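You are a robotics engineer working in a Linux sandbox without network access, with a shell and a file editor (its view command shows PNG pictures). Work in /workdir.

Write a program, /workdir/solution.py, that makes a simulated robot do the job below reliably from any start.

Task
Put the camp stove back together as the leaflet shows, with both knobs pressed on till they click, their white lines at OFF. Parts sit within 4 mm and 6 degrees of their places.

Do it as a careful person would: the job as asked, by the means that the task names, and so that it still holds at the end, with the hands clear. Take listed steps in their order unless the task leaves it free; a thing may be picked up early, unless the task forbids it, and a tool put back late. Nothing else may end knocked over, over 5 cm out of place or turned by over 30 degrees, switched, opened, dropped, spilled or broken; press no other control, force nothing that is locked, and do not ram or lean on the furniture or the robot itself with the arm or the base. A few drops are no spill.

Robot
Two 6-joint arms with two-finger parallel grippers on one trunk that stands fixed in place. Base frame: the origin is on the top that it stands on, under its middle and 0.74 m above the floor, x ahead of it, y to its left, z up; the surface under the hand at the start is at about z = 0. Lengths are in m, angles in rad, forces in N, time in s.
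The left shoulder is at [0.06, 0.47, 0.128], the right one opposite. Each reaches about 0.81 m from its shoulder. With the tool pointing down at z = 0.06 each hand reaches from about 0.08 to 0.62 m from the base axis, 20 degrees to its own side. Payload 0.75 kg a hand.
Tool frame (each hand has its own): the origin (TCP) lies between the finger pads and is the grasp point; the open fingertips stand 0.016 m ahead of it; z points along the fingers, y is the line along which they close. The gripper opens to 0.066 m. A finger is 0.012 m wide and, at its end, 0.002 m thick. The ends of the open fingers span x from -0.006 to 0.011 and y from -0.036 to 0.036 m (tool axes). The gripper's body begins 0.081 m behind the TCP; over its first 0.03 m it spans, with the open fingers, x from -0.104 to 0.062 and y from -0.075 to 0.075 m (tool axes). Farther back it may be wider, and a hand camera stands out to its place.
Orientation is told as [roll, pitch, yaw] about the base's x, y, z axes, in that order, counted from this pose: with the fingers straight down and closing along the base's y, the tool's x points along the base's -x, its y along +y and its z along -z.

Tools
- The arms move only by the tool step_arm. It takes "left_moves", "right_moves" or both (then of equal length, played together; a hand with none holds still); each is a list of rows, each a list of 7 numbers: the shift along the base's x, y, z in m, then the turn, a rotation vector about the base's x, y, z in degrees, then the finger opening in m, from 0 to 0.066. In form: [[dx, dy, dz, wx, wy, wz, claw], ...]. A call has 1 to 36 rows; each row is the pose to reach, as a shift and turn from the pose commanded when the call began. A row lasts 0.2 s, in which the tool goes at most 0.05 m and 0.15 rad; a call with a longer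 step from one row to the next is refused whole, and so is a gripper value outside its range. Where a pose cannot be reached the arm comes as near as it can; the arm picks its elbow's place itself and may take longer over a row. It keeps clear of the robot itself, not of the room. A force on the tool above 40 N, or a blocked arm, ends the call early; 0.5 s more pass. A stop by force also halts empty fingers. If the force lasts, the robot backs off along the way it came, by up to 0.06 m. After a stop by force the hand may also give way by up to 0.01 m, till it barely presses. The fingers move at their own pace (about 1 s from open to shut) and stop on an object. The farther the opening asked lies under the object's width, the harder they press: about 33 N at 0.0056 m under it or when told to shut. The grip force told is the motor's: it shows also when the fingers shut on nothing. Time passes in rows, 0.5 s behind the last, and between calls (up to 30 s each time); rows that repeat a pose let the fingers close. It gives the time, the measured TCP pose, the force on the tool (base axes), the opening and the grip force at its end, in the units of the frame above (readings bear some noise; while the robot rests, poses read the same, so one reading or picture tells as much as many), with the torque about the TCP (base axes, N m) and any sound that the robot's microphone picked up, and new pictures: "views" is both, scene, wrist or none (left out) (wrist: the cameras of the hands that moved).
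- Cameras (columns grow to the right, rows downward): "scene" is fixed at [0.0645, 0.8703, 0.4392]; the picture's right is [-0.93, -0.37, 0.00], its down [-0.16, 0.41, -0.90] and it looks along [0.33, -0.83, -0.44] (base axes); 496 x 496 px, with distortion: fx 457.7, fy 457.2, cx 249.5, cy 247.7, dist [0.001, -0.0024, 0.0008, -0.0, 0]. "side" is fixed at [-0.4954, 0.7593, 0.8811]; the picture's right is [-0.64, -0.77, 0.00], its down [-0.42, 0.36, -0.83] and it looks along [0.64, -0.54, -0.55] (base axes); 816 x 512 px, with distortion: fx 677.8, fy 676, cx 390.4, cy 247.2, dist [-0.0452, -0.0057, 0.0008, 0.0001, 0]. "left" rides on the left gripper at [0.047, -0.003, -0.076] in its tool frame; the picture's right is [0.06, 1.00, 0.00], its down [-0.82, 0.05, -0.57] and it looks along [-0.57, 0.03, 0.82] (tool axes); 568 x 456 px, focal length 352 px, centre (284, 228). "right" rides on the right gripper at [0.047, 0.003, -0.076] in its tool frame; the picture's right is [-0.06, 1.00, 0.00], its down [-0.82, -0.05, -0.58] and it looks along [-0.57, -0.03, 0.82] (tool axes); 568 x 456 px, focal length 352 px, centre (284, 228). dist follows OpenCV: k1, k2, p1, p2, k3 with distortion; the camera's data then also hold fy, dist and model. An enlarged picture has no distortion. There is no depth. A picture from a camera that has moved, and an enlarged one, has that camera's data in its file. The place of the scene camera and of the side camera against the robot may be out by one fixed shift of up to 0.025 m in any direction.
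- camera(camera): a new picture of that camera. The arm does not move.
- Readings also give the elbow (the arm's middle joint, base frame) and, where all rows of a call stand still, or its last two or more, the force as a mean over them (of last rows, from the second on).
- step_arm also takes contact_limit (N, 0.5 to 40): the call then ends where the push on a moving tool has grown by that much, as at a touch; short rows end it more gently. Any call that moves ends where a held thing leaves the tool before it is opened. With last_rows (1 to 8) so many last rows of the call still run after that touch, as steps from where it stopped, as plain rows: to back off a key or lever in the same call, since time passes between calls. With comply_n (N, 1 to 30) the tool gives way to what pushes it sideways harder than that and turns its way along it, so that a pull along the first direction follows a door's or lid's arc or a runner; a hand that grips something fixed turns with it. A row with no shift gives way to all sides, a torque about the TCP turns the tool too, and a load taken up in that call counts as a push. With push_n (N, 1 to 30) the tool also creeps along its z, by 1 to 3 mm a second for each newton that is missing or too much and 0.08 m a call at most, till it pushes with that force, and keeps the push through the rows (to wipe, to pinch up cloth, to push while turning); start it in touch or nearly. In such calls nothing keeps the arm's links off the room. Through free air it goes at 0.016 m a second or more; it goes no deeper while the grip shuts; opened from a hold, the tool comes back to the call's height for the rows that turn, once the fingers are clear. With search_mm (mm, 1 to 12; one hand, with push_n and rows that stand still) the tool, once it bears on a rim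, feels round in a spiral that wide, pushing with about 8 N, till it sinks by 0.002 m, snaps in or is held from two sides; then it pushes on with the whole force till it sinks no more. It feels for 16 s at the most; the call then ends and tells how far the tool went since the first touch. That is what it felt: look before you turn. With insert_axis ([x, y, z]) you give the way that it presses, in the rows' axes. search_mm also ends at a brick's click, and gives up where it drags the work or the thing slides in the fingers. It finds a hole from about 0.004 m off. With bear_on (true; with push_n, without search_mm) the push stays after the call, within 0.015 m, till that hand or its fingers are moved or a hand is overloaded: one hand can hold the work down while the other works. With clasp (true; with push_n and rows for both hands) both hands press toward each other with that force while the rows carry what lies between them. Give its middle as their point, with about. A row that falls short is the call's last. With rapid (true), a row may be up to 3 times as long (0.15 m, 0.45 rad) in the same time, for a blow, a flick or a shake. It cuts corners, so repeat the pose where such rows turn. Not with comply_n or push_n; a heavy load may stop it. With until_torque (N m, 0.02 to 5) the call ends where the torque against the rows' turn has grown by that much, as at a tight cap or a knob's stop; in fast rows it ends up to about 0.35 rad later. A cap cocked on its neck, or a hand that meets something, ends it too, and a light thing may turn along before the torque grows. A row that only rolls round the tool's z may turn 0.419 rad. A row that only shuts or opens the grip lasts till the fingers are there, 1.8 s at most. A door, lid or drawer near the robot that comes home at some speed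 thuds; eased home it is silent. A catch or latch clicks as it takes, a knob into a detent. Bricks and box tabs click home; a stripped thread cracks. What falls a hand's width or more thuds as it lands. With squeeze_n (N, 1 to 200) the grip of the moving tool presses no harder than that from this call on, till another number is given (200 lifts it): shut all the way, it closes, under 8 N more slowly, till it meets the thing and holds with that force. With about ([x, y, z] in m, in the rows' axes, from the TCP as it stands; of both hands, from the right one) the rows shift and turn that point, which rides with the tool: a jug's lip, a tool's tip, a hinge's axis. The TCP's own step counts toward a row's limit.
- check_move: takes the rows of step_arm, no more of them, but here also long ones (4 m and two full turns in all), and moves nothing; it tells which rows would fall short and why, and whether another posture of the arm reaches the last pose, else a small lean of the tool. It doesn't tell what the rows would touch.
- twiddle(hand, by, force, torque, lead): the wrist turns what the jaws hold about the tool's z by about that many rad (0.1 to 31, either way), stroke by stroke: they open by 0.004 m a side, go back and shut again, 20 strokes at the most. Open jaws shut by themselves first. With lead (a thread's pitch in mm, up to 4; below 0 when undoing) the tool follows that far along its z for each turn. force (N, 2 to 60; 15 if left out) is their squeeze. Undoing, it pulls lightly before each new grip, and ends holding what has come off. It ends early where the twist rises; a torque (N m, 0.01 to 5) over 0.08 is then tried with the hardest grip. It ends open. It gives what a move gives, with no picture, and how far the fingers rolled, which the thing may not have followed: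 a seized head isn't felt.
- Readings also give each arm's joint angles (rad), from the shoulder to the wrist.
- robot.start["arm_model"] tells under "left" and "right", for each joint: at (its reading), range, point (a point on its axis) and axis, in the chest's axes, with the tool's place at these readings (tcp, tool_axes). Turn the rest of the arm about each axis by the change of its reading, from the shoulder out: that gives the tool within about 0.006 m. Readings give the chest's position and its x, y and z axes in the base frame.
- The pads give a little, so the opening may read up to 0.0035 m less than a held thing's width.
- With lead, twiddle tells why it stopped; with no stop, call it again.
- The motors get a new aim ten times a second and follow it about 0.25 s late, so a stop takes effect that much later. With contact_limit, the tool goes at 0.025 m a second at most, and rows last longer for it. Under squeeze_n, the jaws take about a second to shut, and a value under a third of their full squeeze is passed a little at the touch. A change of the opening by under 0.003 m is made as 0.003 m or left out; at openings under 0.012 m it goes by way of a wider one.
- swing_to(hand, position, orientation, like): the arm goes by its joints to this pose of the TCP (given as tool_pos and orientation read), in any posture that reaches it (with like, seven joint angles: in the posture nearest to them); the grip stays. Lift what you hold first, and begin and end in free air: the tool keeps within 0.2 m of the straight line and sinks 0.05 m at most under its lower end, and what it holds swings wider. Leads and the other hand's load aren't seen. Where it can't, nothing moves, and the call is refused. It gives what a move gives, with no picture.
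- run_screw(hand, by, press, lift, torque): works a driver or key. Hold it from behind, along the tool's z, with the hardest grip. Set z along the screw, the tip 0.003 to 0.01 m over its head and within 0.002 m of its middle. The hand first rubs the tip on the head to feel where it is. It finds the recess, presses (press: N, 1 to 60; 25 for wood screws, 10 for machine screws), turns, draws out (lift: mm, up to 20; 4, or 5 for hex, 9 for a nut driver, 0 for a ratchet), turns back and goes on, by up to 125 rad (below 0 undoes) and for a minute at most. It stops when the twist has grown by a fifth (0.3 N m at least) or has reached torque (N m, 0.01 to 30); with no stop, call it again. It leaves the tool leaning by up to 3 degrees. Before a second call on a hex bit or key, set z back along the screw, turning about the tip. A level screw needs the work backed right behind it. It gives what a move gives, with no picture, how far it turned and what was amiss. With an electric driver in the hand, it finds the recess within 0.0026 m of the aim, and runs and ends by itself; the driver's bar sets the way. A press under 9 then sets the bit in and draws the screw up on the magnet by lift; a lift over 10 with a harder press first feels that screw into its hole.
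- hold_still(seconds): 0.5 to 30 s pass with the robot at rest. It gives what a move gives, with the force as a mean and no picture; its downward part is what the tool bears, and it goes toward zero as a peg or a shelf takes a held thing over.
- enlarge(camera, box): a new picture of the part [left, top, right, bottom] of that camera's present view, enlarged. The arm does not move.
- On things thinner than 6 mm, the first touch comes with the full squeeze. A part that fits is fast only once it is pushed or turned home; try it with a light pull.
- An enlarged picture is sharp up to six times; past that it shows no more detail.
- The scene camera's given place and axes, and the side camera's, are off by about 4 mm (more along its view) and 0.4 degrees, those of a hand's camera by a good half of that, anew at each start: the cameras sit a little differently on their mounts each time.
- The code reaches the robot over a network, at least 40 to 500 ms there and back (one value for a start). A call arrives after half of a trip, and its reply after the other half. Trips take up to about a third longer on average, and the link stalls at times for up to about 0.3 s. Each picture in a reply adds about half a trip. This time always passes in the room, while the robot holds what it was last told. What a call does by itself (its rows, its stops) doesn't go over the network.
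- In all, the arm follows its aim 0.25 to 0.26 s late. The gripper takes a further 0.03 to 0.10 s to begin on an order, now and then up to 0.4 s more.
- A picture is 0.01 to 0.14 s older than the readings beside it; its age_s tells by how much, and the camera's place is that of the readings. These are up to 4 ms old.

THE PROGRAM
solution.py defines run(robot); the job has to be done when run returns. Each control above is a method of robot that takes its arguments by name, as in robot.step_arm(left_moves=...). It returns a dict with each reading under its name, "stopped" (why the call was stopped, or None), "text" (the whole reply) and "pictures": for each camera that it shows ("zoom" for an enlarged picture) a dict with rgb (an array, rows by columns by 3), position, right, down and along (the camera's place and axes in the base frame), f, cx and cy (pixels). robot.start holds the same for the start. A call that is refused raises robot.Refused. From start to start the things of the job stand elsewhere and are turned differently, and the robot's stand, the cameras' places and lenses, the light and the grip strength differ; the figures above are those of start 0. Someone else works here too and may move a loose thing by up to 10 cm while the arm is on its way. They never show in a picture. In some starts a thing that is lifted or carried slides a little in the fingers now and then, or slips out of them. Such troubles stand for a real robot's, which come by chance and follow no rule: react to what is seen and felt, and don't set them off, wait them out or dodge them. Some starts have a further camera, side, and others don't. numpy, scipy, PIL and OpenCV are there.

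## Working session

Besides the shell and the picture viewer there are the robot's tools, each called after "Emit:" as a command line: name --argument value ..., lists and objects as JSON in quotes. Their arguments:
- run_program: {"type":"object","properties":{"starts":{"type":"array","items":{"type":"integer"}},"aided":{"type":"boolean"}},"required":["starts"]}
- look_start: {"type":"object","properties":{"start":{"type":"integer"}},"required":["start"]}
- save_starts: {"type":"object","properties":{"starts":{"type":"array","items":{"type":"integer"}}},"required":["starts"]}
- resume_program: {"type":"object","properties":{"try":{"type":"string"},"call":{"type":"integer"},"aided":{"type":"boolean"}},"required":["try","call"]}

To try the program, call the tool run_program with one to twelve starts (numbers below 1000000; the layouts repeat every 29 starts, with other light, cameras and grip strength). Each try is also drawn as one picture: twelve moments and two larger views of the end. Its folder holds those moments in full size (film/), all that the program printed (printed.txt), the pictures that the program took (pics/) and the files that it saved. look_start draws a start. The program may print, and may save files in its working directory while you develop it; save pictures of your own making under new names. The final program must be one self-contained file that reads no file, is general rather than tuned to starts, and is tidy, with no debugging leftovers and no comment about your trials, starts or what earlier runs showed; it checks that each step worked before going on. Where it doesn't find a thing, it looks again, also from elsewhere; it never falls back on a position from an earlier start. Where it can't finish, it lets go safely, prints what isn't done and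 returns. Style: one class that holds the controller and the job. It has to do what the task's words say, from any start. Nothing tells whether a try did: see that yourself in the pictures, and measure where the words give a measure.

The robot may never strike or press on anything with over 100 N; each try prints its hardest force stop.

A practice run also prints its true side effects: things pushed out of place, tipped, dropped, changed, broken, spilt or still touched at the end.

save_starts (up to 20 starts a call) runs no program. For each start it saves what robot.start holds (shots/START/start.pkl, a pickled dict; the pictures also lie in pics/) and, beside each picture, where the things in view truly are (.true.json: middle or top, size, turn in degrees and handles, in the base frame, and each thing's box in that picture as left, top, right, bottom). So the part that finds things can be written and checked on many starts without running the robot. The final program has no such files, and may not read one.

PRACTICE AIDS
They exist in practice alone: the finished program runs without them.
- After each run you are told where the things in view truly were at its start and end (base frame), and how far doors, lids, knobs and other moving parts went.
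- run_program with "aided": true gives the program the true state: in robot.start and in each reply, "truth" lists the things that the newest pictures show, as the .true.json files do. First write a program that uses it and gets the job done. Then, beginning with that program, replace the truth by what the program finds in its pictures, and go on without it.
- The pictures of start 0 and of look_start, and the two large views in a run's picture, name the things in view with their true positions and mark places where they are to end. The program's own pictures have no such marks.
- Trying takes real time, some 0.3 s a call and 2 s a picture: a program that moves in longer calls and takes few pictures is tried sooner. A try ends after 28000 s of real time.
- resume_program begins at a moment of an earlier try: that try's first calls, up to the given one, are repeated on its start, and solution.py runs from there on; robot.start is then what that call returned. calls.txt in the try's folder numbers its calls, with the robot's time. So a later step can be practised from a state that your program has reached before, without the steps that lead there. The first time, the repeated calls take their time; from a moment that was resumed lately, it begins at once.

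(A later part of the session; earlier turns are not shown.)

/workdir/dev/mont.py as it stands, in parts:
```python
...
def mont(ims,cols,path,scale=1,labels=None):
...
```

View /tmp/a.png

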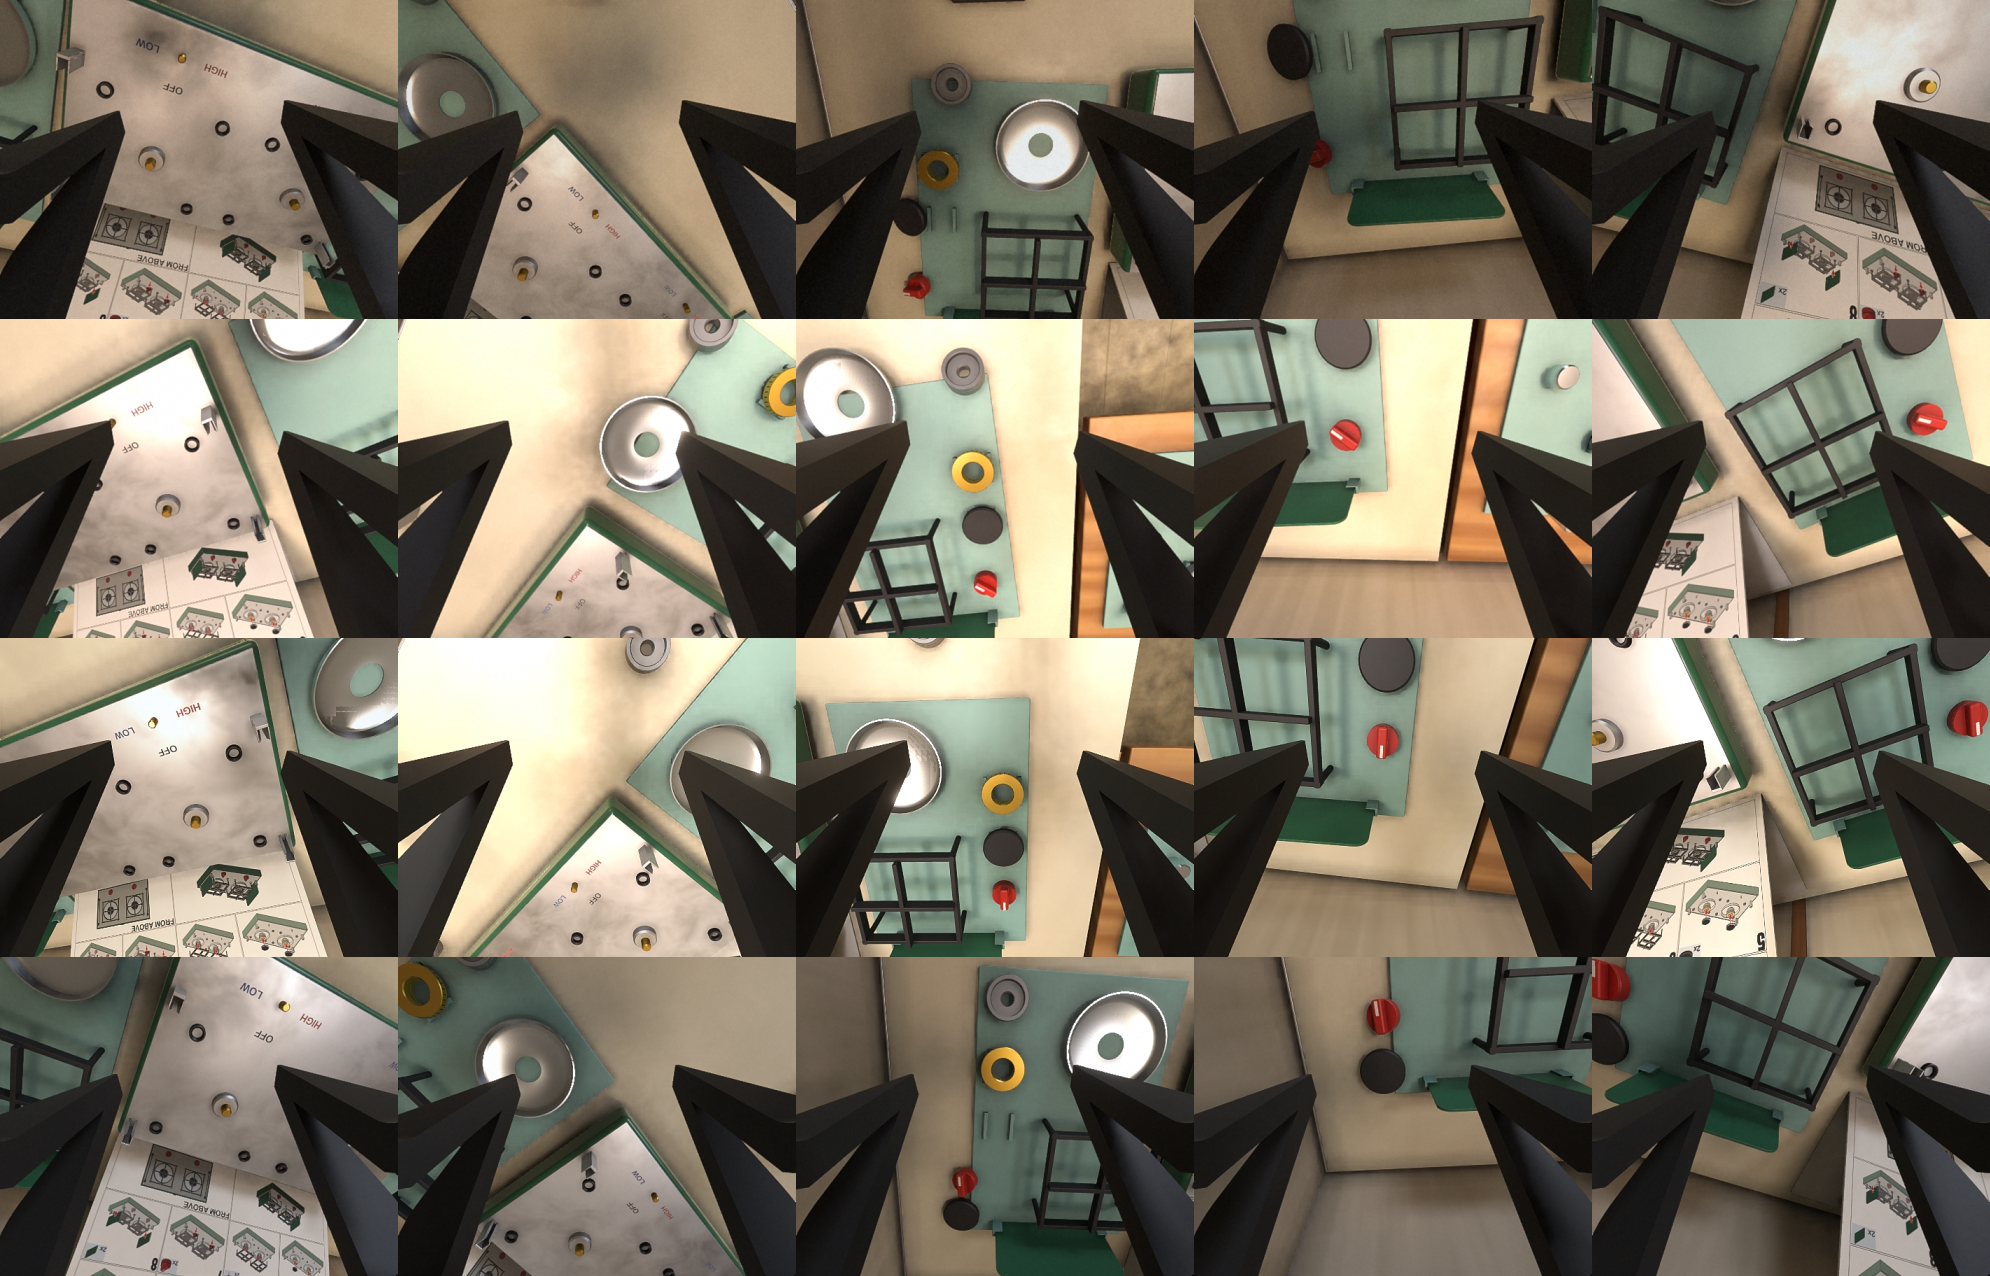

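```bash
cd /workdir; ls; ls dev; cat dev/vis.py
```

```text
dev
pics
runs
shots
solution.py
start0
base.py
dv.py
edge.py
kin.py
mont.py
shapefit.py
stove_geo.py
truth.py
vis.py
import numpy as np, cv2
from types import SimpleNamespace as Rec
from scipy.spatial import ConvexHull
from scipy.spatial.transform import Rotation

MM = 0.001
inv = np.linalg.inv
norm = np.linalg.norm


def pose(rot=None, pos=(0, 0, 0)):
    T = np.eye(4)
    if rot is not None:
        T[:3, :3] = rot
    T[:3, 3] = pos
    return T


def turn(vec):
    return cv2.Rodrigues(np.asarray(vec, float))[0]


def turn_vector(rot):
    return Rotation.from_matrix(rot).as_rotvec()


def apply(T, points):
    return np.asarray(points) @ T[:3, :3].T + T[:3, 3]


def unit(v):
    return v / np.maximum(norm(v, axis=-1, keepdims=True), 1e-12)


def lathe(profile, at=(0, 0), cue=None, inner=True):
    """A solid of revolution about z from its (radius, height) outline in mm."""
    return Rec(profile=np.array(profile, float) * MM, at=np.array([*at, 0.0]) * MM, cue=cue, inner=inner)


def hull(corners, cue=None, inner=True):
    """A convex solid from its corners in mm."""
    h = ConvexHull(np.array(corners, float) * MM)
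    creases = [np.intersect1d(h.simplices[i], h.simplices[j]) for i, row in enumerate(h.neighbors) for j in row
               if i < j and h.equations[i, :3] @ h.equations[j, :3] < 0.99]
    return Rec(profile=None, corners=h.points, planes=np.unique(h.equations.round(9), axis=0),
               creases=h.points[np.array(creases)], cue=cue, inner=inner)


def block(xs, ys, zs, cue=None, inner=True):
    return hull([(x, y, z) for x in xs for y in ys for z in zs], cue, inner)


def first_hit(shape, eye, rays):
    """How far along each unit ray from eye the shape begins (inf where it is missed)."""
    near = np.full(len(rays), np.inf)
    rays = np.where(abs(rays) < 1e-9, 1e-9, rays)
    for s in shape:
        if s.profile is None:
            rate = rays @ s.planes[:, :3].T + 1e-12
            t = -(s.planes[:, :3] @ eye + s.planes[:, 3]) / rate
            enter, leave = np.where(rate < 0, t, -np.inf).max(1), np.where(rate > 0, t, np.inf).min(1)
            near = np.where((enter < leave) & (enter > 0), np.minimum(near, enter), near)
            continue
        o = eye - s.at
        r, z = s.profile.T
        mid = np.array([0, 0, (z.min() + z.max()) / 2]) - o
        k = np.flatnonzero(mid @ mid - (rays @ mid) ** 2 < r.max() ** 2 + np.ptp(z) ** 2 / 4)
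        if not len(k):
            continue
        d = rays[k]
        t0, t1 = (z[:-1] - o[2]) / d[:, 2:], np.diff(z) / d[:, 2:]
        dd, od = (d[:, :2] ** 2).sum(1)[:, None], (d[:, :2] @ o[:2])[:, None]
        qa = dd * t1 ** 2 - np.diff(r) ** 2
        qb = t1 * (od + t0 * dd) - r[:-1] * np.diff(r)
        qc = o[:2] @ o[:2] + 2 * t0 * od + t0 ** 2 * dd - r[:-1] ** 2
        with np.errstate(invalid='ignore', divide='ignore'):
            root = np.sqrt(qb ** 2 - qa * qc)
            for u in ((-qb - root) / qa, (-qb + root) / qa):
                t = t0 + u * t1
                near[k] = np.minimum(near[k], np.where((u >= 0) & (u <= 1) & (t > 0), t, np.inf).min(1))
    return near


def segment(a, b, step):
    n = max(1, int(norm(b - a) / step))
    return a + (np.arange(n)[:, None] + 0.5) / n * (b - a), np.tile(unit(b - a), (n, 1))


def solid_edges(s, eye, step):
    """Points and tangents on all edges of one solid, and on its outline as seen from eye."""
    out = []
    if s.profile is None:
        out = [segment(a, b, step) for a, b in s.creases]
    else:
        o = eye - s.at
        for r, z in np.unique(s.profile[s.profile[:, 0] > 0], axis=0):
            a = np.linspace(0, 2 * np.pi, max(16, int(2 * np.pi * r / step)), endpoint=False)
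            out.append((s.at + np.c_[r * np.cos(a), r * np.sin(a), z + 0 * a], np.c_[-np.sin(a), np.cos(a), 0 * a]))
        for (r0, z0), (r1, z1) in zip(s.profile[:-1], s.profile[1:]):
            if abs(z1 - z0) < 2 * MM:
                continue
            c = (r0 + (r1 - r0) * (o[2] - z0) / (z1 - z0)) / max(norm(o[:2]), 1e-9)
            for a in np.arctan2(o[1], o[0]) + np.arccos(c) * np.array([-1, 1]) if abs(c) < 1 else ():
                way = np.array([np.cos(a), np.sin(a), 0])
                out.append(segment(s.at + r0 * way + [0, 0, z0], s.at + r1 * way + [0, 0, z1], step))
    return np.vstack([p for p, _ in out]), np.vstack([t for _, t in out])


def visible_edges(shape, eye, step):
    """The edge points of a shape that show from eye: points, outward normals, cues, whether on an outline, solid."""
    parts = [(i, *solid_edges(s, eye, step)) for i, s in enumerate(shape) if s.cue]
    P, tangent = np.vstack([p for _, p, _ in parts]), np.vstack([t for _, _, t in parts])
    owner = np.concatenate([np.full(len(p), i) for i, p, _ in parts])
    across = unit(np.cross(P - eye, tangent))
    far = norm(P - eye, axis=1)
    a = first_hit(shape, eye, unit(P + 0.05 * MM * across - eye)) - far
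    b = first_hit(shape, eye, unit(P - 0.05 * MM * across - eye)) - far
    outline = np.maximum(a, b) > 1.5 * MM
    shown = (abs(np.minimum(a, b)) < 1.2 * MM) & (outline | np.array([s.inner for s in shape])[owner])
    across *= np.where(a > b, 1, -1)[:, None]
    return P[shown], across[shown], outline[shown], owner[shown]


def project(pic, points):
    """Pixels of points given in the camera's frame."""
    return points[:, :2] / np.maximum(points[:, 2:], 1e-3) * pic.f + pic.centre


def cue_value(cue, rgb):
    r, g, b = rgb[..., 0], rgb[..., 1], rgb[..., 2]
    if cue == 'dark':
        return -(r + g + b) / 3
    if cue == 'brass':
        return 0.6 * (r + g) - 1.2 * b
    if cue == 'red':
        return r - (g + b) / 2
    if cue == 'green':
        return 0.6 * g - 1.4 * r
    return (r + g + b) / 3


def edge_responses(pic, shape, T, reach, step):
    """Contrast across each visible edge point of a shape at camera-frame pose T, within reach pixels of it."""
    P, across, outline, owner = visible_edges(shape, inv(T)[:3, 3], step)
    Q = apply(T, P)
    uv = project(pic, Q)
    free = pic.free(Q, uv)
    P, Q, uv, across, outline, owner = (x[free] for x in (P, Q, uv, across, outline, owner))
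    if not len(P):
        return None
    ray = unit(Q)
    along = unit(project(pic, Q + 1e-4 * np.cross(ray, across @ T[:3, :3].T)) - uv)
    n = np.c_[along[:, 1], -along[:, 0]]
    n *= np.sign(((project(pic, Q + 1e-4 * across @ T[:3, :3].T) - uv) * n).sum(1))[:, None]
    s = np.arange(-reach - 1.5, reach + 1.6, 0.5)
    grid = uv[:, None] + s[:, None] * n[:, None]
    strip = sum(cv2.remap(pic.smooth, (grid + k * along[:, None]).astype(np.float32), None, cv2.INTER_LINEAR,
                          borderMode=cv2.BORDER_REPLICATE) for k in (-1, 0, 1)) / 3
    fall = strip[:, :-4] - strip[:, 4:]
    strength = norm(fall, axis=2) / np.sqrt(3)
    cues = np.array([s.cue or '' for s in shape])[owner]
    for cue in set(cues) - {'any'}:
        k = outline & (cues == cue)
        strength[k] = cue_value(cue, fall[k])
    strength /= strip.mean((1, 2))[:, None] + 15
    return Rec(P=P, uv=uv, n=n, offsets=s[2:-2], strength=strength, outline=outline, owner=owner)


def match_edges(pic, shape, T, reach, step):
    """For each visible edge point, the best edge in the picture near it, with a weight."""
    e = edge_responses(pic, shape, T, reach, step)
    if e is None:
        return None
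    a, b, c = e.strength[:, :-2], e.strength[:, 1:-1], e.strength[:, 2:]
    s = e.offsets[1:-1]
    merit = np.where((b >= a) & (b > c) & (b > 0), np.sqrt(abs(b)) * np.exp(-0.5 * (s / reach) ** 2), 0)
    i, rows = merit.argmax(1), np.arange(len(b))
    a, b, c = a[rows, i], b[rows, i], c[rows, i]
    e.shift = s[i] + 0.25 * (a - c) / np.minimum(a - 2 * b + c, -1e-6)
    e.weight = np.clip((b - 0.02) / 0.12, 0, 1) * (merit[rows, i] > 0)
    e.shift[e.weight == 0] = 0
    e.target = e.uv + e.shift[:, None] * e.n
    return e


def nudge(T, x):
    """T moved by x: a turn about its own origin, then a shift, both in its own axes."""
    return T @ pose(turn(x[:3]), x[3:])


def gap(A, B):
    """The x for which nudge(A, x) is B."""
    D = inv(A) @ B
    return np.r_[turn_vector(D[:3, :3]), D[:3, 3]]


def fit_shape(views, shape, T, spread, reaches=(10, 6, 3, 2), pivot=np.eye(4), prior=None, step=1.5 * MM):
    """Refines the pose T of a shape on the edges in views, a list of (picture, camera pose).

    spread holds how far T is trusted: three turns and three shifts about pivot, given in the shape's frame."""
    prior = (T if prior is None else prior) @ pivot
    F, back = T @ pivot, inv(pivot)
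    for reach in reaches:
        found = [(pic, inv(cam), match_edges(pic, shape, inv(cam) @ F @ back, reach, step)) for pic, cam in views]
        found = [f for f in found if f[2] is not None]
        if not found:
            return Rec(T=T, support=0.0, count=0, sigma=np.array(spread), owners=np.zeros(len(shape)), cov=np.diag(np.square(spread)))
        for scale in (reach / 2, reach / 3, max(reach / 5, 0.5)):
            H = np.diag(1 / np.square(spread))
            g = -H @ gap(prior, F)
            for pic, world, e in found:
                C, P = world @ F, apply(back, e.P)
                Q = apply(C, P)
                e.error = ((e.target - project(pic, Q)) * e.n).sum(1)
                pull = np.c_[e.n, -(e.n * Q[:, :2]).sum(1) / Q[:, 2]] * (pic.f / Q[:, 2:]) @ C[:3, :3]
                J = np.c_[np.cross(P, pull), pull]
                w = e.weight / (1 + (e.error / scale) ** 2) ** 2
                H, g = H + J.T @ (J * w[:, None]), g + J.T @ (w * e.error)
            F = nudge(F, np.linalg.solve(H, g))
    good = np.concatenate([e.weight * (abs(e.error) < 1.0) for _, _, e in found])
    owner = np.concatenate([e.owner for _, _, e in found])
    outline = np.concatenate([e.outline for _, _, e in found])
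    cov = inv(H)
    return Rec(T=F @ back, support=good[outline].sum() / max(outline.sum(), 1), count=good.sum(), cov=cov, sigma=np.sqrt(np.diag(cov)),
               owners=np.bincount(owner, good, len(shape)), edges=found)
```

```bash
cd /workdir; cat dev/base.py; cat dev/kin.py; cat dev/dv.py; cat dev/truth.py; cat dev/mont.py
```

```text
import numpy as np, pickle
from scipy.spatial.transform import Rotation as Rot
R0=np.diag([-1.,1,-1])
def rpy2R(o): return Rot.from_euler('xyz',o).as_matrix()@R0
def ori(yaw=0,pitch=0,roll=0): return Rot.from_euler('xyz',[roll,pitch,yaw],degrees=True).as_matrix()@R0
class Dev:
    def __init__(s,robot):
        s.robot=robot; s.r=robot.start; s.log=[('start',robot.start)]; s.claw={'left':.066,'right':.066}
    def pose(s,h): return np.array(s.r[h+'_tool_pos']),rpy2R(s.r[h+'_orientation'])
    def rows(s,h,p,R,claw,v=.04,w=.13,n=None):
        p0,Rc=s.pose(h); d=np.array(p)-p0; rv=Rot.from_matrix(R@Rc.T).as_rotvec()
        n=n or max(1,int(np.ceil(max(np.linalg.norm(d)/v,np.linalg.norm(rv)/w))))
        return [list(map(float,[*(d*(i+1)/n),*np.degrees(rv*(i+1)/n),claw])) for i in range(n)]
    def go(s,h,p,R,claw=None,hold=2,tag='',v=.04,**k):
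        if claw is not None: s.claw[h]=claw
        rows=s.rows(h,p,R,s.claw[h],v=v); rows+=[rows[-1]]*hold
        s.r=s.robot.step_arm(**{h+'_moves':rows[:36]},**k)
        s.log.append((tag,s.r))
        q,Rr=s.pose(h)
        print(tag,h,'t',s.r['time_s'],'err',np.round((q-p)*1000,1),np.round(np.degrees(Rot.from_matrix(Rr@R.T).as_rotvec()),1),'F',s.r[h+'_contact_force'],'w',s.r[h+'_gripper_width'],s.r['stopped'],[ (a,b) for a,b in s.r.items() if 'reach' in a or 'sound' in a or 'hear' in a])
        return s.r
    def pic(s,h,tag=''):
        r=s.robot.camera(camera=h); s.log.append((tag,{**s.r,**r})); return r['pictures'][h]
    def zoom(s,h,box,tag=''):
        r=s.robot.enlarge(camera=h,box=[int(b) for b in box]); s.log.append((tag,{**s.r,**r})); return r['pictures']['zoom']
    def tiles(s,h,tag=''):
        for b in ([0,0,284,228],[284,0,568,228],[142,180,426,408]): s.zoom(h,b,tag)
    def save(s): pickle.dump(s.log,open('log.pkl','wb'))
import numpy as np
from scipy.spatial.transform import Rotation as Rot
R0=np.diag([-1.,1,-1])
J=[0,1,3,4,5,6]
def rod(a,t):
    K=np.array([[0,-a[2],a[1]],[a[2],0,-a[0]],[-a[1],a[0],0]]); return np.eye(3)+np.sin(t)*K+(1-np.cos(t))*K@K
class Arm:
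    def __init__(s,start,h):
        m=start['arm_model'][h]; C=np.array(start['chest axes']).T; c=np.array(start['chest position'])
        s.at=np.array(m['at'])[J]; s.pt=np.array(m['point'])[J]@C.T+c; a=np.array(m['axis'])[J]@C.T; s.ax=a/np.linalg.norm(a,axis=1,keepdims=True)
        s.tcp=C@m['tcp']+c; u,_,v=np.linalg.svd(C@np.array(m['tool_axes']).T); s.R=u@v; s.range=np.array(m['range'])[J]
    def fk(s,q,jac=False):
        R=np.eye(3); t=np.zeros(3); A=[];P=[]
        for i in range(6):
            A.append(R@s.ax[i]); P.append(R@s.pt[i]+t)
            Ri=rod(s.ax[i],q[i]-s.at[i]); t=R@(s.pt[i]-Ri@s.pt[i])+t; R=R@Ri
        p=R@s.tcp+t
        if jac: A=np.array(A); P=np.array(P); return p,R@s.R,np.vstack([np.cross(A,p-P).T,A.T]),A,P
        return p,R@s.R
    def ik(s,p,R,q):
        q=np.array(q,float)
        for _ in range(40):
            p0,Rc,Jm,_,_=s.fk(q,True); e=np.r_[p-p0,Rot.from_matrix(R@Rc.T).as_rotvec()]
            d=np.linalg.solve(Jm.T@Jm+1e-6*np.eye(6),Jm.T@e); q+=d*min(1,.3/max(abs(d).max(),1e-9))
            if abs(d).max()<1e-7: break
        return q
def readpose(r,h): return np.array(r[h+'_tool_pos']),Rot.from_euler('xyz',r[h+'_orientation']).as_matrix()@R0
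import sys,pickle; sys.path.insert(0,'/workdir/dev')
from vis import *; from mont import mont; from kin import Arm,readpose,J as JI
np.set_printoptions(suppress=True,linewidth=200,precision=2)
def camT(c):
    R=np.stack([c['right'],c['down'],c['along']],1); u,_,v=np.linalg.svd(R); return pose(u@v,c['position'])
FM={'right':[[(0,195),(162,146),(174,183),(85,456),(0,456)],[(568,180),(404,130),(396,170),(520,456),(568,456)]],'left':[[(0,186),(170,142),(176,183),(72,456),(0,456)],[(568,225),(388,155),(378,192),(480,456),(568,456)]]}
def mkpic(c,h,mask=True):
    m=np.zeros((456,568),np.uint8)
    if mask: cv2.fillPoly(m,[np.array(p) for p in FM[h]],1); m=cv2.dilate(m,np.ones((15,15)))
    def free(Q,uv):
        u=np.clip((Q[:,:2]/np.maximum(Q[:,2:],1e-3)*352.3+[284,228]),0,[567,455]).astype(int)
        return (m[u[:,1],u[:,0]]==0)&(uv>3).all(1)&(uv<[564,452]).all(1)&(Q[:,2]>.02)
    return Rec(rgb=c['rgb'],smooth=cv2.GaussianBlur(c['rgb'].astype(np.float32),(0,0),.7),f=c['f'],centre=np.array([c['cx']-.5,c['cy']-.5]),free=free,read=camT(c))
def overlay(pic,fit,im=None,sc=1,k=0):
    if im is None: im=cv2.resize(pic.rgb,None,fx=sc,fy=sc,interpolation=cv2.INTER_CUBIC)
    for p,w,e in getattr(fit,'edges',[]):
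        if p is not pic: continue
        for uv,wt,er in zip(project(p,apply(w@fit.T,e.P)),e.weight,e.error):
            u,v=((uv+.5)*sc-.5).round().astype(int)
            if 0<=u<im.shape[1] and 0<=v<im.shape[0]: cv2.circle(im,(u,v),0 if sc<2 else 1,(0,255,0) if wt>.3 and abs(er)<1 else (255,0,255),-1)
    return im
BX,BY,KX=25,98,-98
STOVE=[lathe([(5.2,0),(5.2,4),(6.8,5.7),(8.4,5.7),(8.4,0)],(BX+i*66,s*BY+j*66),'dark',False) for s in(1,-1) for i in(-1,1) for j in(-1,1)]
STOVE+=[lathe([(0,22),(4.8,22),(6,19),(6,10)],(BX,s*BY),'brass',False) for s in(1,-1)]
STOVE+=[lathe([(0,12),(3.2,12),(4,10.5),(4,0)],(KX,s*BY),'brass',False) for s in(1,-1)]
STOVE+=[lathe([(6,10),(14.5,10),(16,6),(16,0)],(BX,s*BY),'any',False) for s in(1,-1)]
def blobs(pic):
    g=cv2.GaussianBlur(pic.rgb.max(2),(0,0),1).astype(np.float32)
    bg=cv2.morphologyEx(g,cv2.MORPH_CLOSE,np.ones((31,31)))
    n,lab,st,ce=cv2.connectedComponentsWithStats((g<.55*bg).astype(np.uint8))
    return np.array([(s[0]+s[2]/2,s[1]+s[3]/2) for s in st[1:] if 40<s[4]<3000 and .5<s[2]/s[3]<2])
import json,glob,pickle
def truth(s):
    th={}
    for f in sorted(glob.glob(f'/workdir/shots/{s}/pics/*.true.json')):
        for t in json.load(open(f))['things']:
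            th[(t['name'],tuple(t['centre']))]=t
    return list(th.values())
import cv2,numpy as np,pickle,sys
def mont(ims,cols,path,scale=1,labels=None):
    out=[]
    h=max(i.shape[0] for i in ims); w=max(i.shape[1] for i in ims)
    for k,i in enumerate(ims):
        c=np.zeros((h,w,3),np.uint8); c[:i.shape[0],:i.shape[1]]=i if i.ndim==3 else i[...,None]
        c=cv2.resize(c,None,fx=scale,fy=scale,interpolation=cv2.INTER_AREA if scale<1 else cv2.INTER_CUBIC)
        if labels is not None: cv2.putText(c,str(labels[k]),(4,16),0,.5,(255,0,255),2 if scale>=1 else 1)
        out.append(c)
    while len(out)%cols: out.append(np.zeros_like(out[0]))
    cv2.imwrite(path,np.vstack([np.hstack(out[i:i+cols]) for i in range(0,len(out),cols)])[...,::-1])
```

View /workdir/start0/pics/000_scene.png

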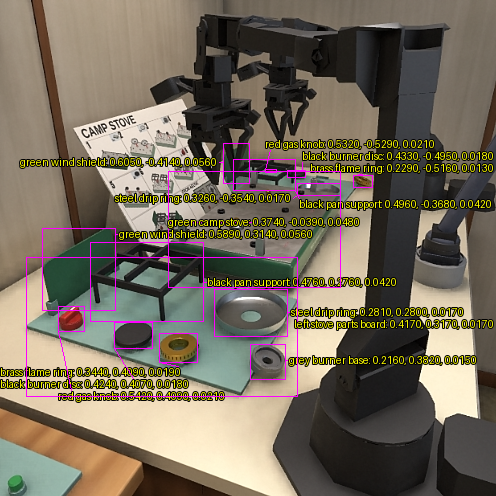

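View /workdir/start0/pics/000_side.png

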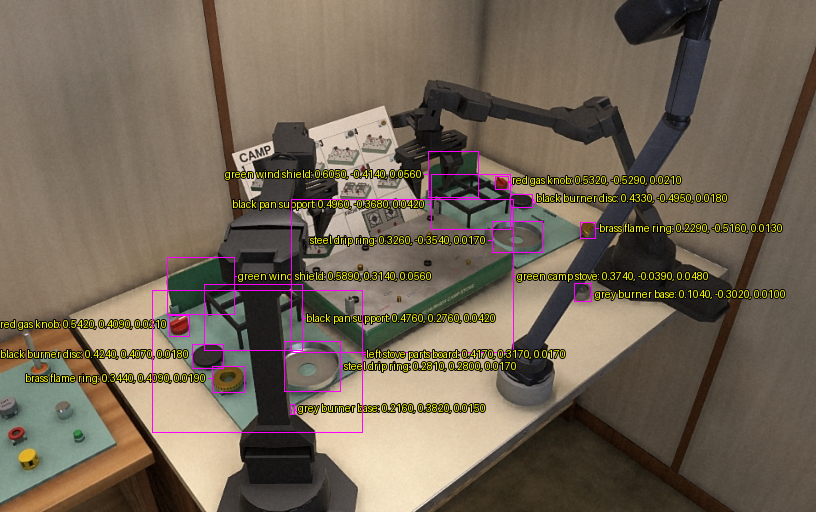

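```bash
cd /workdir; cat solution.py | tail -40; cat > /tmp/a.py <<'E'
import sys,pickle; sys.path.insert(0,'dev')
from dv import *
L=pickle.load(open('runs/008_start2/log.pkl','rb'))
ims=[];lab=[]
for tag,r in L:
    for h in('left','right'):
        if h in r.get('pictures',{}): ims.append(r['pictures'][h]['rgb']);lab.append(tag+h)
print([t for t,_ in L])
mont(ims,4,'/tmp/m.png',.75,lab)
print({k:v for k,v in L[1][1].items() if k!='pictures'})
print(L[0][1]['arm_model'])
print({k:v for k,v in L[1][1]['pictures']['left'].items() if k!='rgb'})
E
python /tmp/a.py
```

```text
def ori(yaw=0,pitch=0,roll=0): return Rot.from_euler('xyz',[roll,pitch,yaw],degrees=True).as_matrix()@R0
class Dev:
    def __init__(s,robot):
        s.robot=robot; s.r=robot.start; s.log=[('start',robot.start)]; s.claw={'left':.066,'right':.066}
    def pose(s,h): return np.array(s.r[h+'_tool_pos']),rpy2R(s.r[h+'_orientation'])
    def rows(s,h,p,R,claw,v=.04,w=.13,n=None):
        p0,Rc=s.pose(h); d=np.array(p)-p0; rv=Rot.from_matrix(R@Rc.T).as_rotvec()
        n=n or max(1,int(np.ceil(max(np.linalg.norm(d)/v,np.linalg.norm(rv)/w))))
        return [list(map(float,[*(d*(i+1)/n),*np.degrees(rv*(i+1)/n),claw])) for i in range(n)]
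    def go(s,h,p,R,claw=None,hold=2,tag='',v=.04,**k):
        if claw is not None: s.claw[h]=claw
        rows=s.rows(h,p,R,s.claw[h],v=v); rows+=[rows[-1]]*hold
        s.r=s.robot.step_arm(**{h+'_moves':rows[:36]},**k)
        s.log.append((tag,s.r))
        q,Rr=s.pose(h)
        print(tag,h,'t',s.r['time_s'],'err',np.round((q-p)*1000,1),np.round(np.degrees(Rot.from_matrix(Rr@R.T).as_rotvec()),1),'F',s.r[h+'_contact_force'],'w',s.r[h+'_gripper_width'],s.r['stopped'],[ (a,b) for a,b in s.r.items() if 'reach' in a or 'sound' in a or 'hear' in a])
        return s.r
    def pic(s,h,tag=''):
        r=s.robot.camera(camera=h); s.log.append((tag,{**s.r,**r})); return r['pictures'][h]
    def zoom(s,h,box,tag=''):
        r=s.robot.enlarge(camera=h,box=[int(b) for b in box]); s.log.append((tag,{**s.r,**r})); return r['pictures']['zoom']
    def tiles(s,h,tag=''):
        for b in ([0,0,284,228],[284,0,568,228],[142,180,426,408]): s.zoom(h,b,tag)
    def save(s): pickle.dump(s.log,open('log.pkl','wb'))
def run(robot):
    d=Dev(robot)
    lean=lambda yaw,a: ori(yaw)@Rot.from_euler('y',-a,degrees=True).as_matrix()
    def both(tl,tr,views,tag):
        def cnt(h,t): return len(d.rows(h,*t,.066,v=.045,w=.14))
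        n=max(cnt('left',tl),cnt('right',tr))
        a=d.rows('left',*tl,.066,n=n); b=d.rows('right',*tr,.066,n=n)
        d.r=robot.step_arm(left_moves=a+a[-1:],right_moves=b+b[-1:],views=views); d.log.append((tag,d.r))
        for k,v in d.r.items():
            if 'reach' in k: print(tag,k,v)
    def polar(s,az,r,z,a): return [.06+r*np.cos(np.radians(az)),s*(.47+r*np.sin(np.radians(az))),z],lean(s*az,a)
    st=lambda s:([.27,s*.17,.24],lean(-s*25,0))
    both(st(1),st(-1),'wrist','stove')
    for v in[(-55,.23,.24,-18),(-3,.23,.24,-18),(2,.42,.23,-10),(-24,.42,.23,-10)]:
        both(polar(1,*v),polar(-1,*v),'wrist','survey')
    d.save()
['start', 'stove', 'survey', 'survey', 'survey', 'survey']
{'stopped': None, 'text': "time_s: 1.6\nleft_tool_pos: [0.2713, 0.1685, 0.2361]\nleft_orientation: [0.002, 0.017, -0.429]\nleft_contact_force: [6.7, -7.8, 3.4]\nleft_moment: [0.07, 0.12, 0.0]\nleft_gripper_width: 0.0661\nleft_gripper_force: 0.0\nleft_joint angles: [0.956, 0.04, 0.0, 1.496, 0.007, 1.623, 0.525]\nleft_elbow: [0.1011, 0.411, 0.4251]\nright_tool_pos: [0.2719, -0.17, 0.2399]\nright_orientation: [0.0, 0.016, 0.437]\nright_contact_force: [8.0, 8.1, 5.0]\nright_moment: [-0.22, 0.09, -0.03]\nright_gripper_width: 0.0661\nright_gripper_force: 0.2\nright_joint angles: [0.951, 0.037, 0.0, 1.489, 0.009, 1.632, 0.515]\nright_elbow: [0.1011, -0.4129, 0.4262]\nleft joints allow a turn about the tool's z of: [3.491, -2.443]\nright joints allow a turn about the tool's z of: [2.443, -3.491]\nchest position: [0.0, -0.0, 0.1281]\nchest axes: [[1.0, 0.0, 0.0], [0.0, 1.0, 0.0], [0.0, 0.0, 1.0]]", 'time_s': 1.6, 'left_tool_pos': [0.2713, 0.1685, 0.2361], 'left_orientation': [0.002, 0.017, -0.429], 'left_contact_force': [6.7, -7.8, 3.4], 'left_moment': [0.07, 0.12, 0.0], 'left_gripper_width':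 0.0661, 'left_gripper_force': 0.0, 'left_joint angles': [0.956, 0.04, 0.0, 1.496, 0.007, 1.623, 0.525], 'left_elbow': [0.1011, 0.411, 0.4251], 'right_tool_pos': [0.2719, -0.17, 0.2399], 'right_orientation': [0.0, 0.016, 0.437], 'right_contact_force': [8.0, 8.1, 5.0], 'right_moment': [-0.22, 0.09, -0.03], 'right_gripper_width': 0.0661, 'right_gripper_force': 0.2, 'right_joint angles': [0.951, 0.037, 0.0, 1.489, 0.009, 1.632, 0.515], 'right_elbow': [0.1011, -0.4129, 0.4262], "left joints allow a turn about the tool's z of": [3.491, -2.443], "right joints allow a turn about the tool's z of": [2.443, -3.491], 'chest position': [0.0, -0.0, 0.1281], 'chest axes': [[1.0, 0.0, 0.0], [0.0, 1.0, 0.0], [0.0, 0.0, 1.0]]}
{'left': {'at': [0.86691, 0.06475, 0.0, 1.45037, 0.0, 1.63782, 0.86638], 'range': [[-3.05433, 3.05433], [-1.81514, 1.22173], [0.0, 0.0], [0.03491, 3.10669], [-3.05433, 3.05433], [-1.8326, 2.19911], [-3.05433, 3.05433]], 'point': [[0.06, 0.47, -0.048], [0.06, 0.47, 0.0], [0.06, 0.47, 0.0], [0.111, 0.4099, 0.2955], [0.2403, 0.2577, 0.3067], [0.3049, 0.1815, 0.3122], [0.3041, 0.1825, 0.2075]], 'axis': [[0.0, 0.0, -1.0], [0.7623, 0.6472, 0.0], [0.0, 0.0, 0.0], [0.7623, 0.6472, 0.0], [-0.6462, 0.7611, -0.0556], [0.7623, 0.6472, 0.0], [0.0073, -0.0087, 0.9999]], 'slides': [False, False, False, False, False, False, False], 'tcp': [0.3035, 0.1833, 0.1125], 'tool_axes': [[-1.0, -0.0003, 0.0065], [-0.0002, 1.0, 0.0087], [-0.0065, 0.0087, -0.9999]]}, 'right': {'at': [0.9327, 0.4564, 0.0, 0.88855, 0.0, 1.81183, 0.93201], 'range': [[-3.05433, 3.05433], [-1.81514, 1.22173], [0.0, 0.0], [0.03491, 3.10669], [-3.05433, 3.05433], [-1.8326, 2.19911], [-3.05433, 3.05433]], 'point': [[0.06, -0.47, -0.048], [0.06, -0.47, 0.0], [0.06, -0.47, 0.0], [0.1706, -0.3209, 0.2431], [0.2867, -0.1643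, 0.2879], [0.3447, -0.086, 0.3103], [0.3438, -0.0873, 0.2056]], 'axis': [[0.0, 0.0, 1.0], [-0.8033, 0.5956, 0.0], [0.0, 0.0, 0.0], [-0.8033, 0.5956, 0.0], [0.5805, 0.7829, 0.224], [-0.8033, 0.5956, 0.0], [-0.0089, -0.0121, -0.9999]], 'slides': [False, False, False, False, False, False, False], 'tcp': [0.343, -0.0884, 0.1106], 'tool_axes': [[-1.0, 0.0, 0.0082], [-0.0001, 0.9999, -0.0121], [-0.0082, -0.0121, -0.9999]]}}
{'position': array([0.23, 0.19, 0.31]), 'right': array([0.36, 0.93, 0.  ]), 'down': array([ 0.77, -0.3 ,  0.56]), 'along': array([ 0.52, -0.2 , -0.83]), 'f': 352.3, 'cx': 284.0, 'cy': 228.0, 'age_s': 0.014}
```

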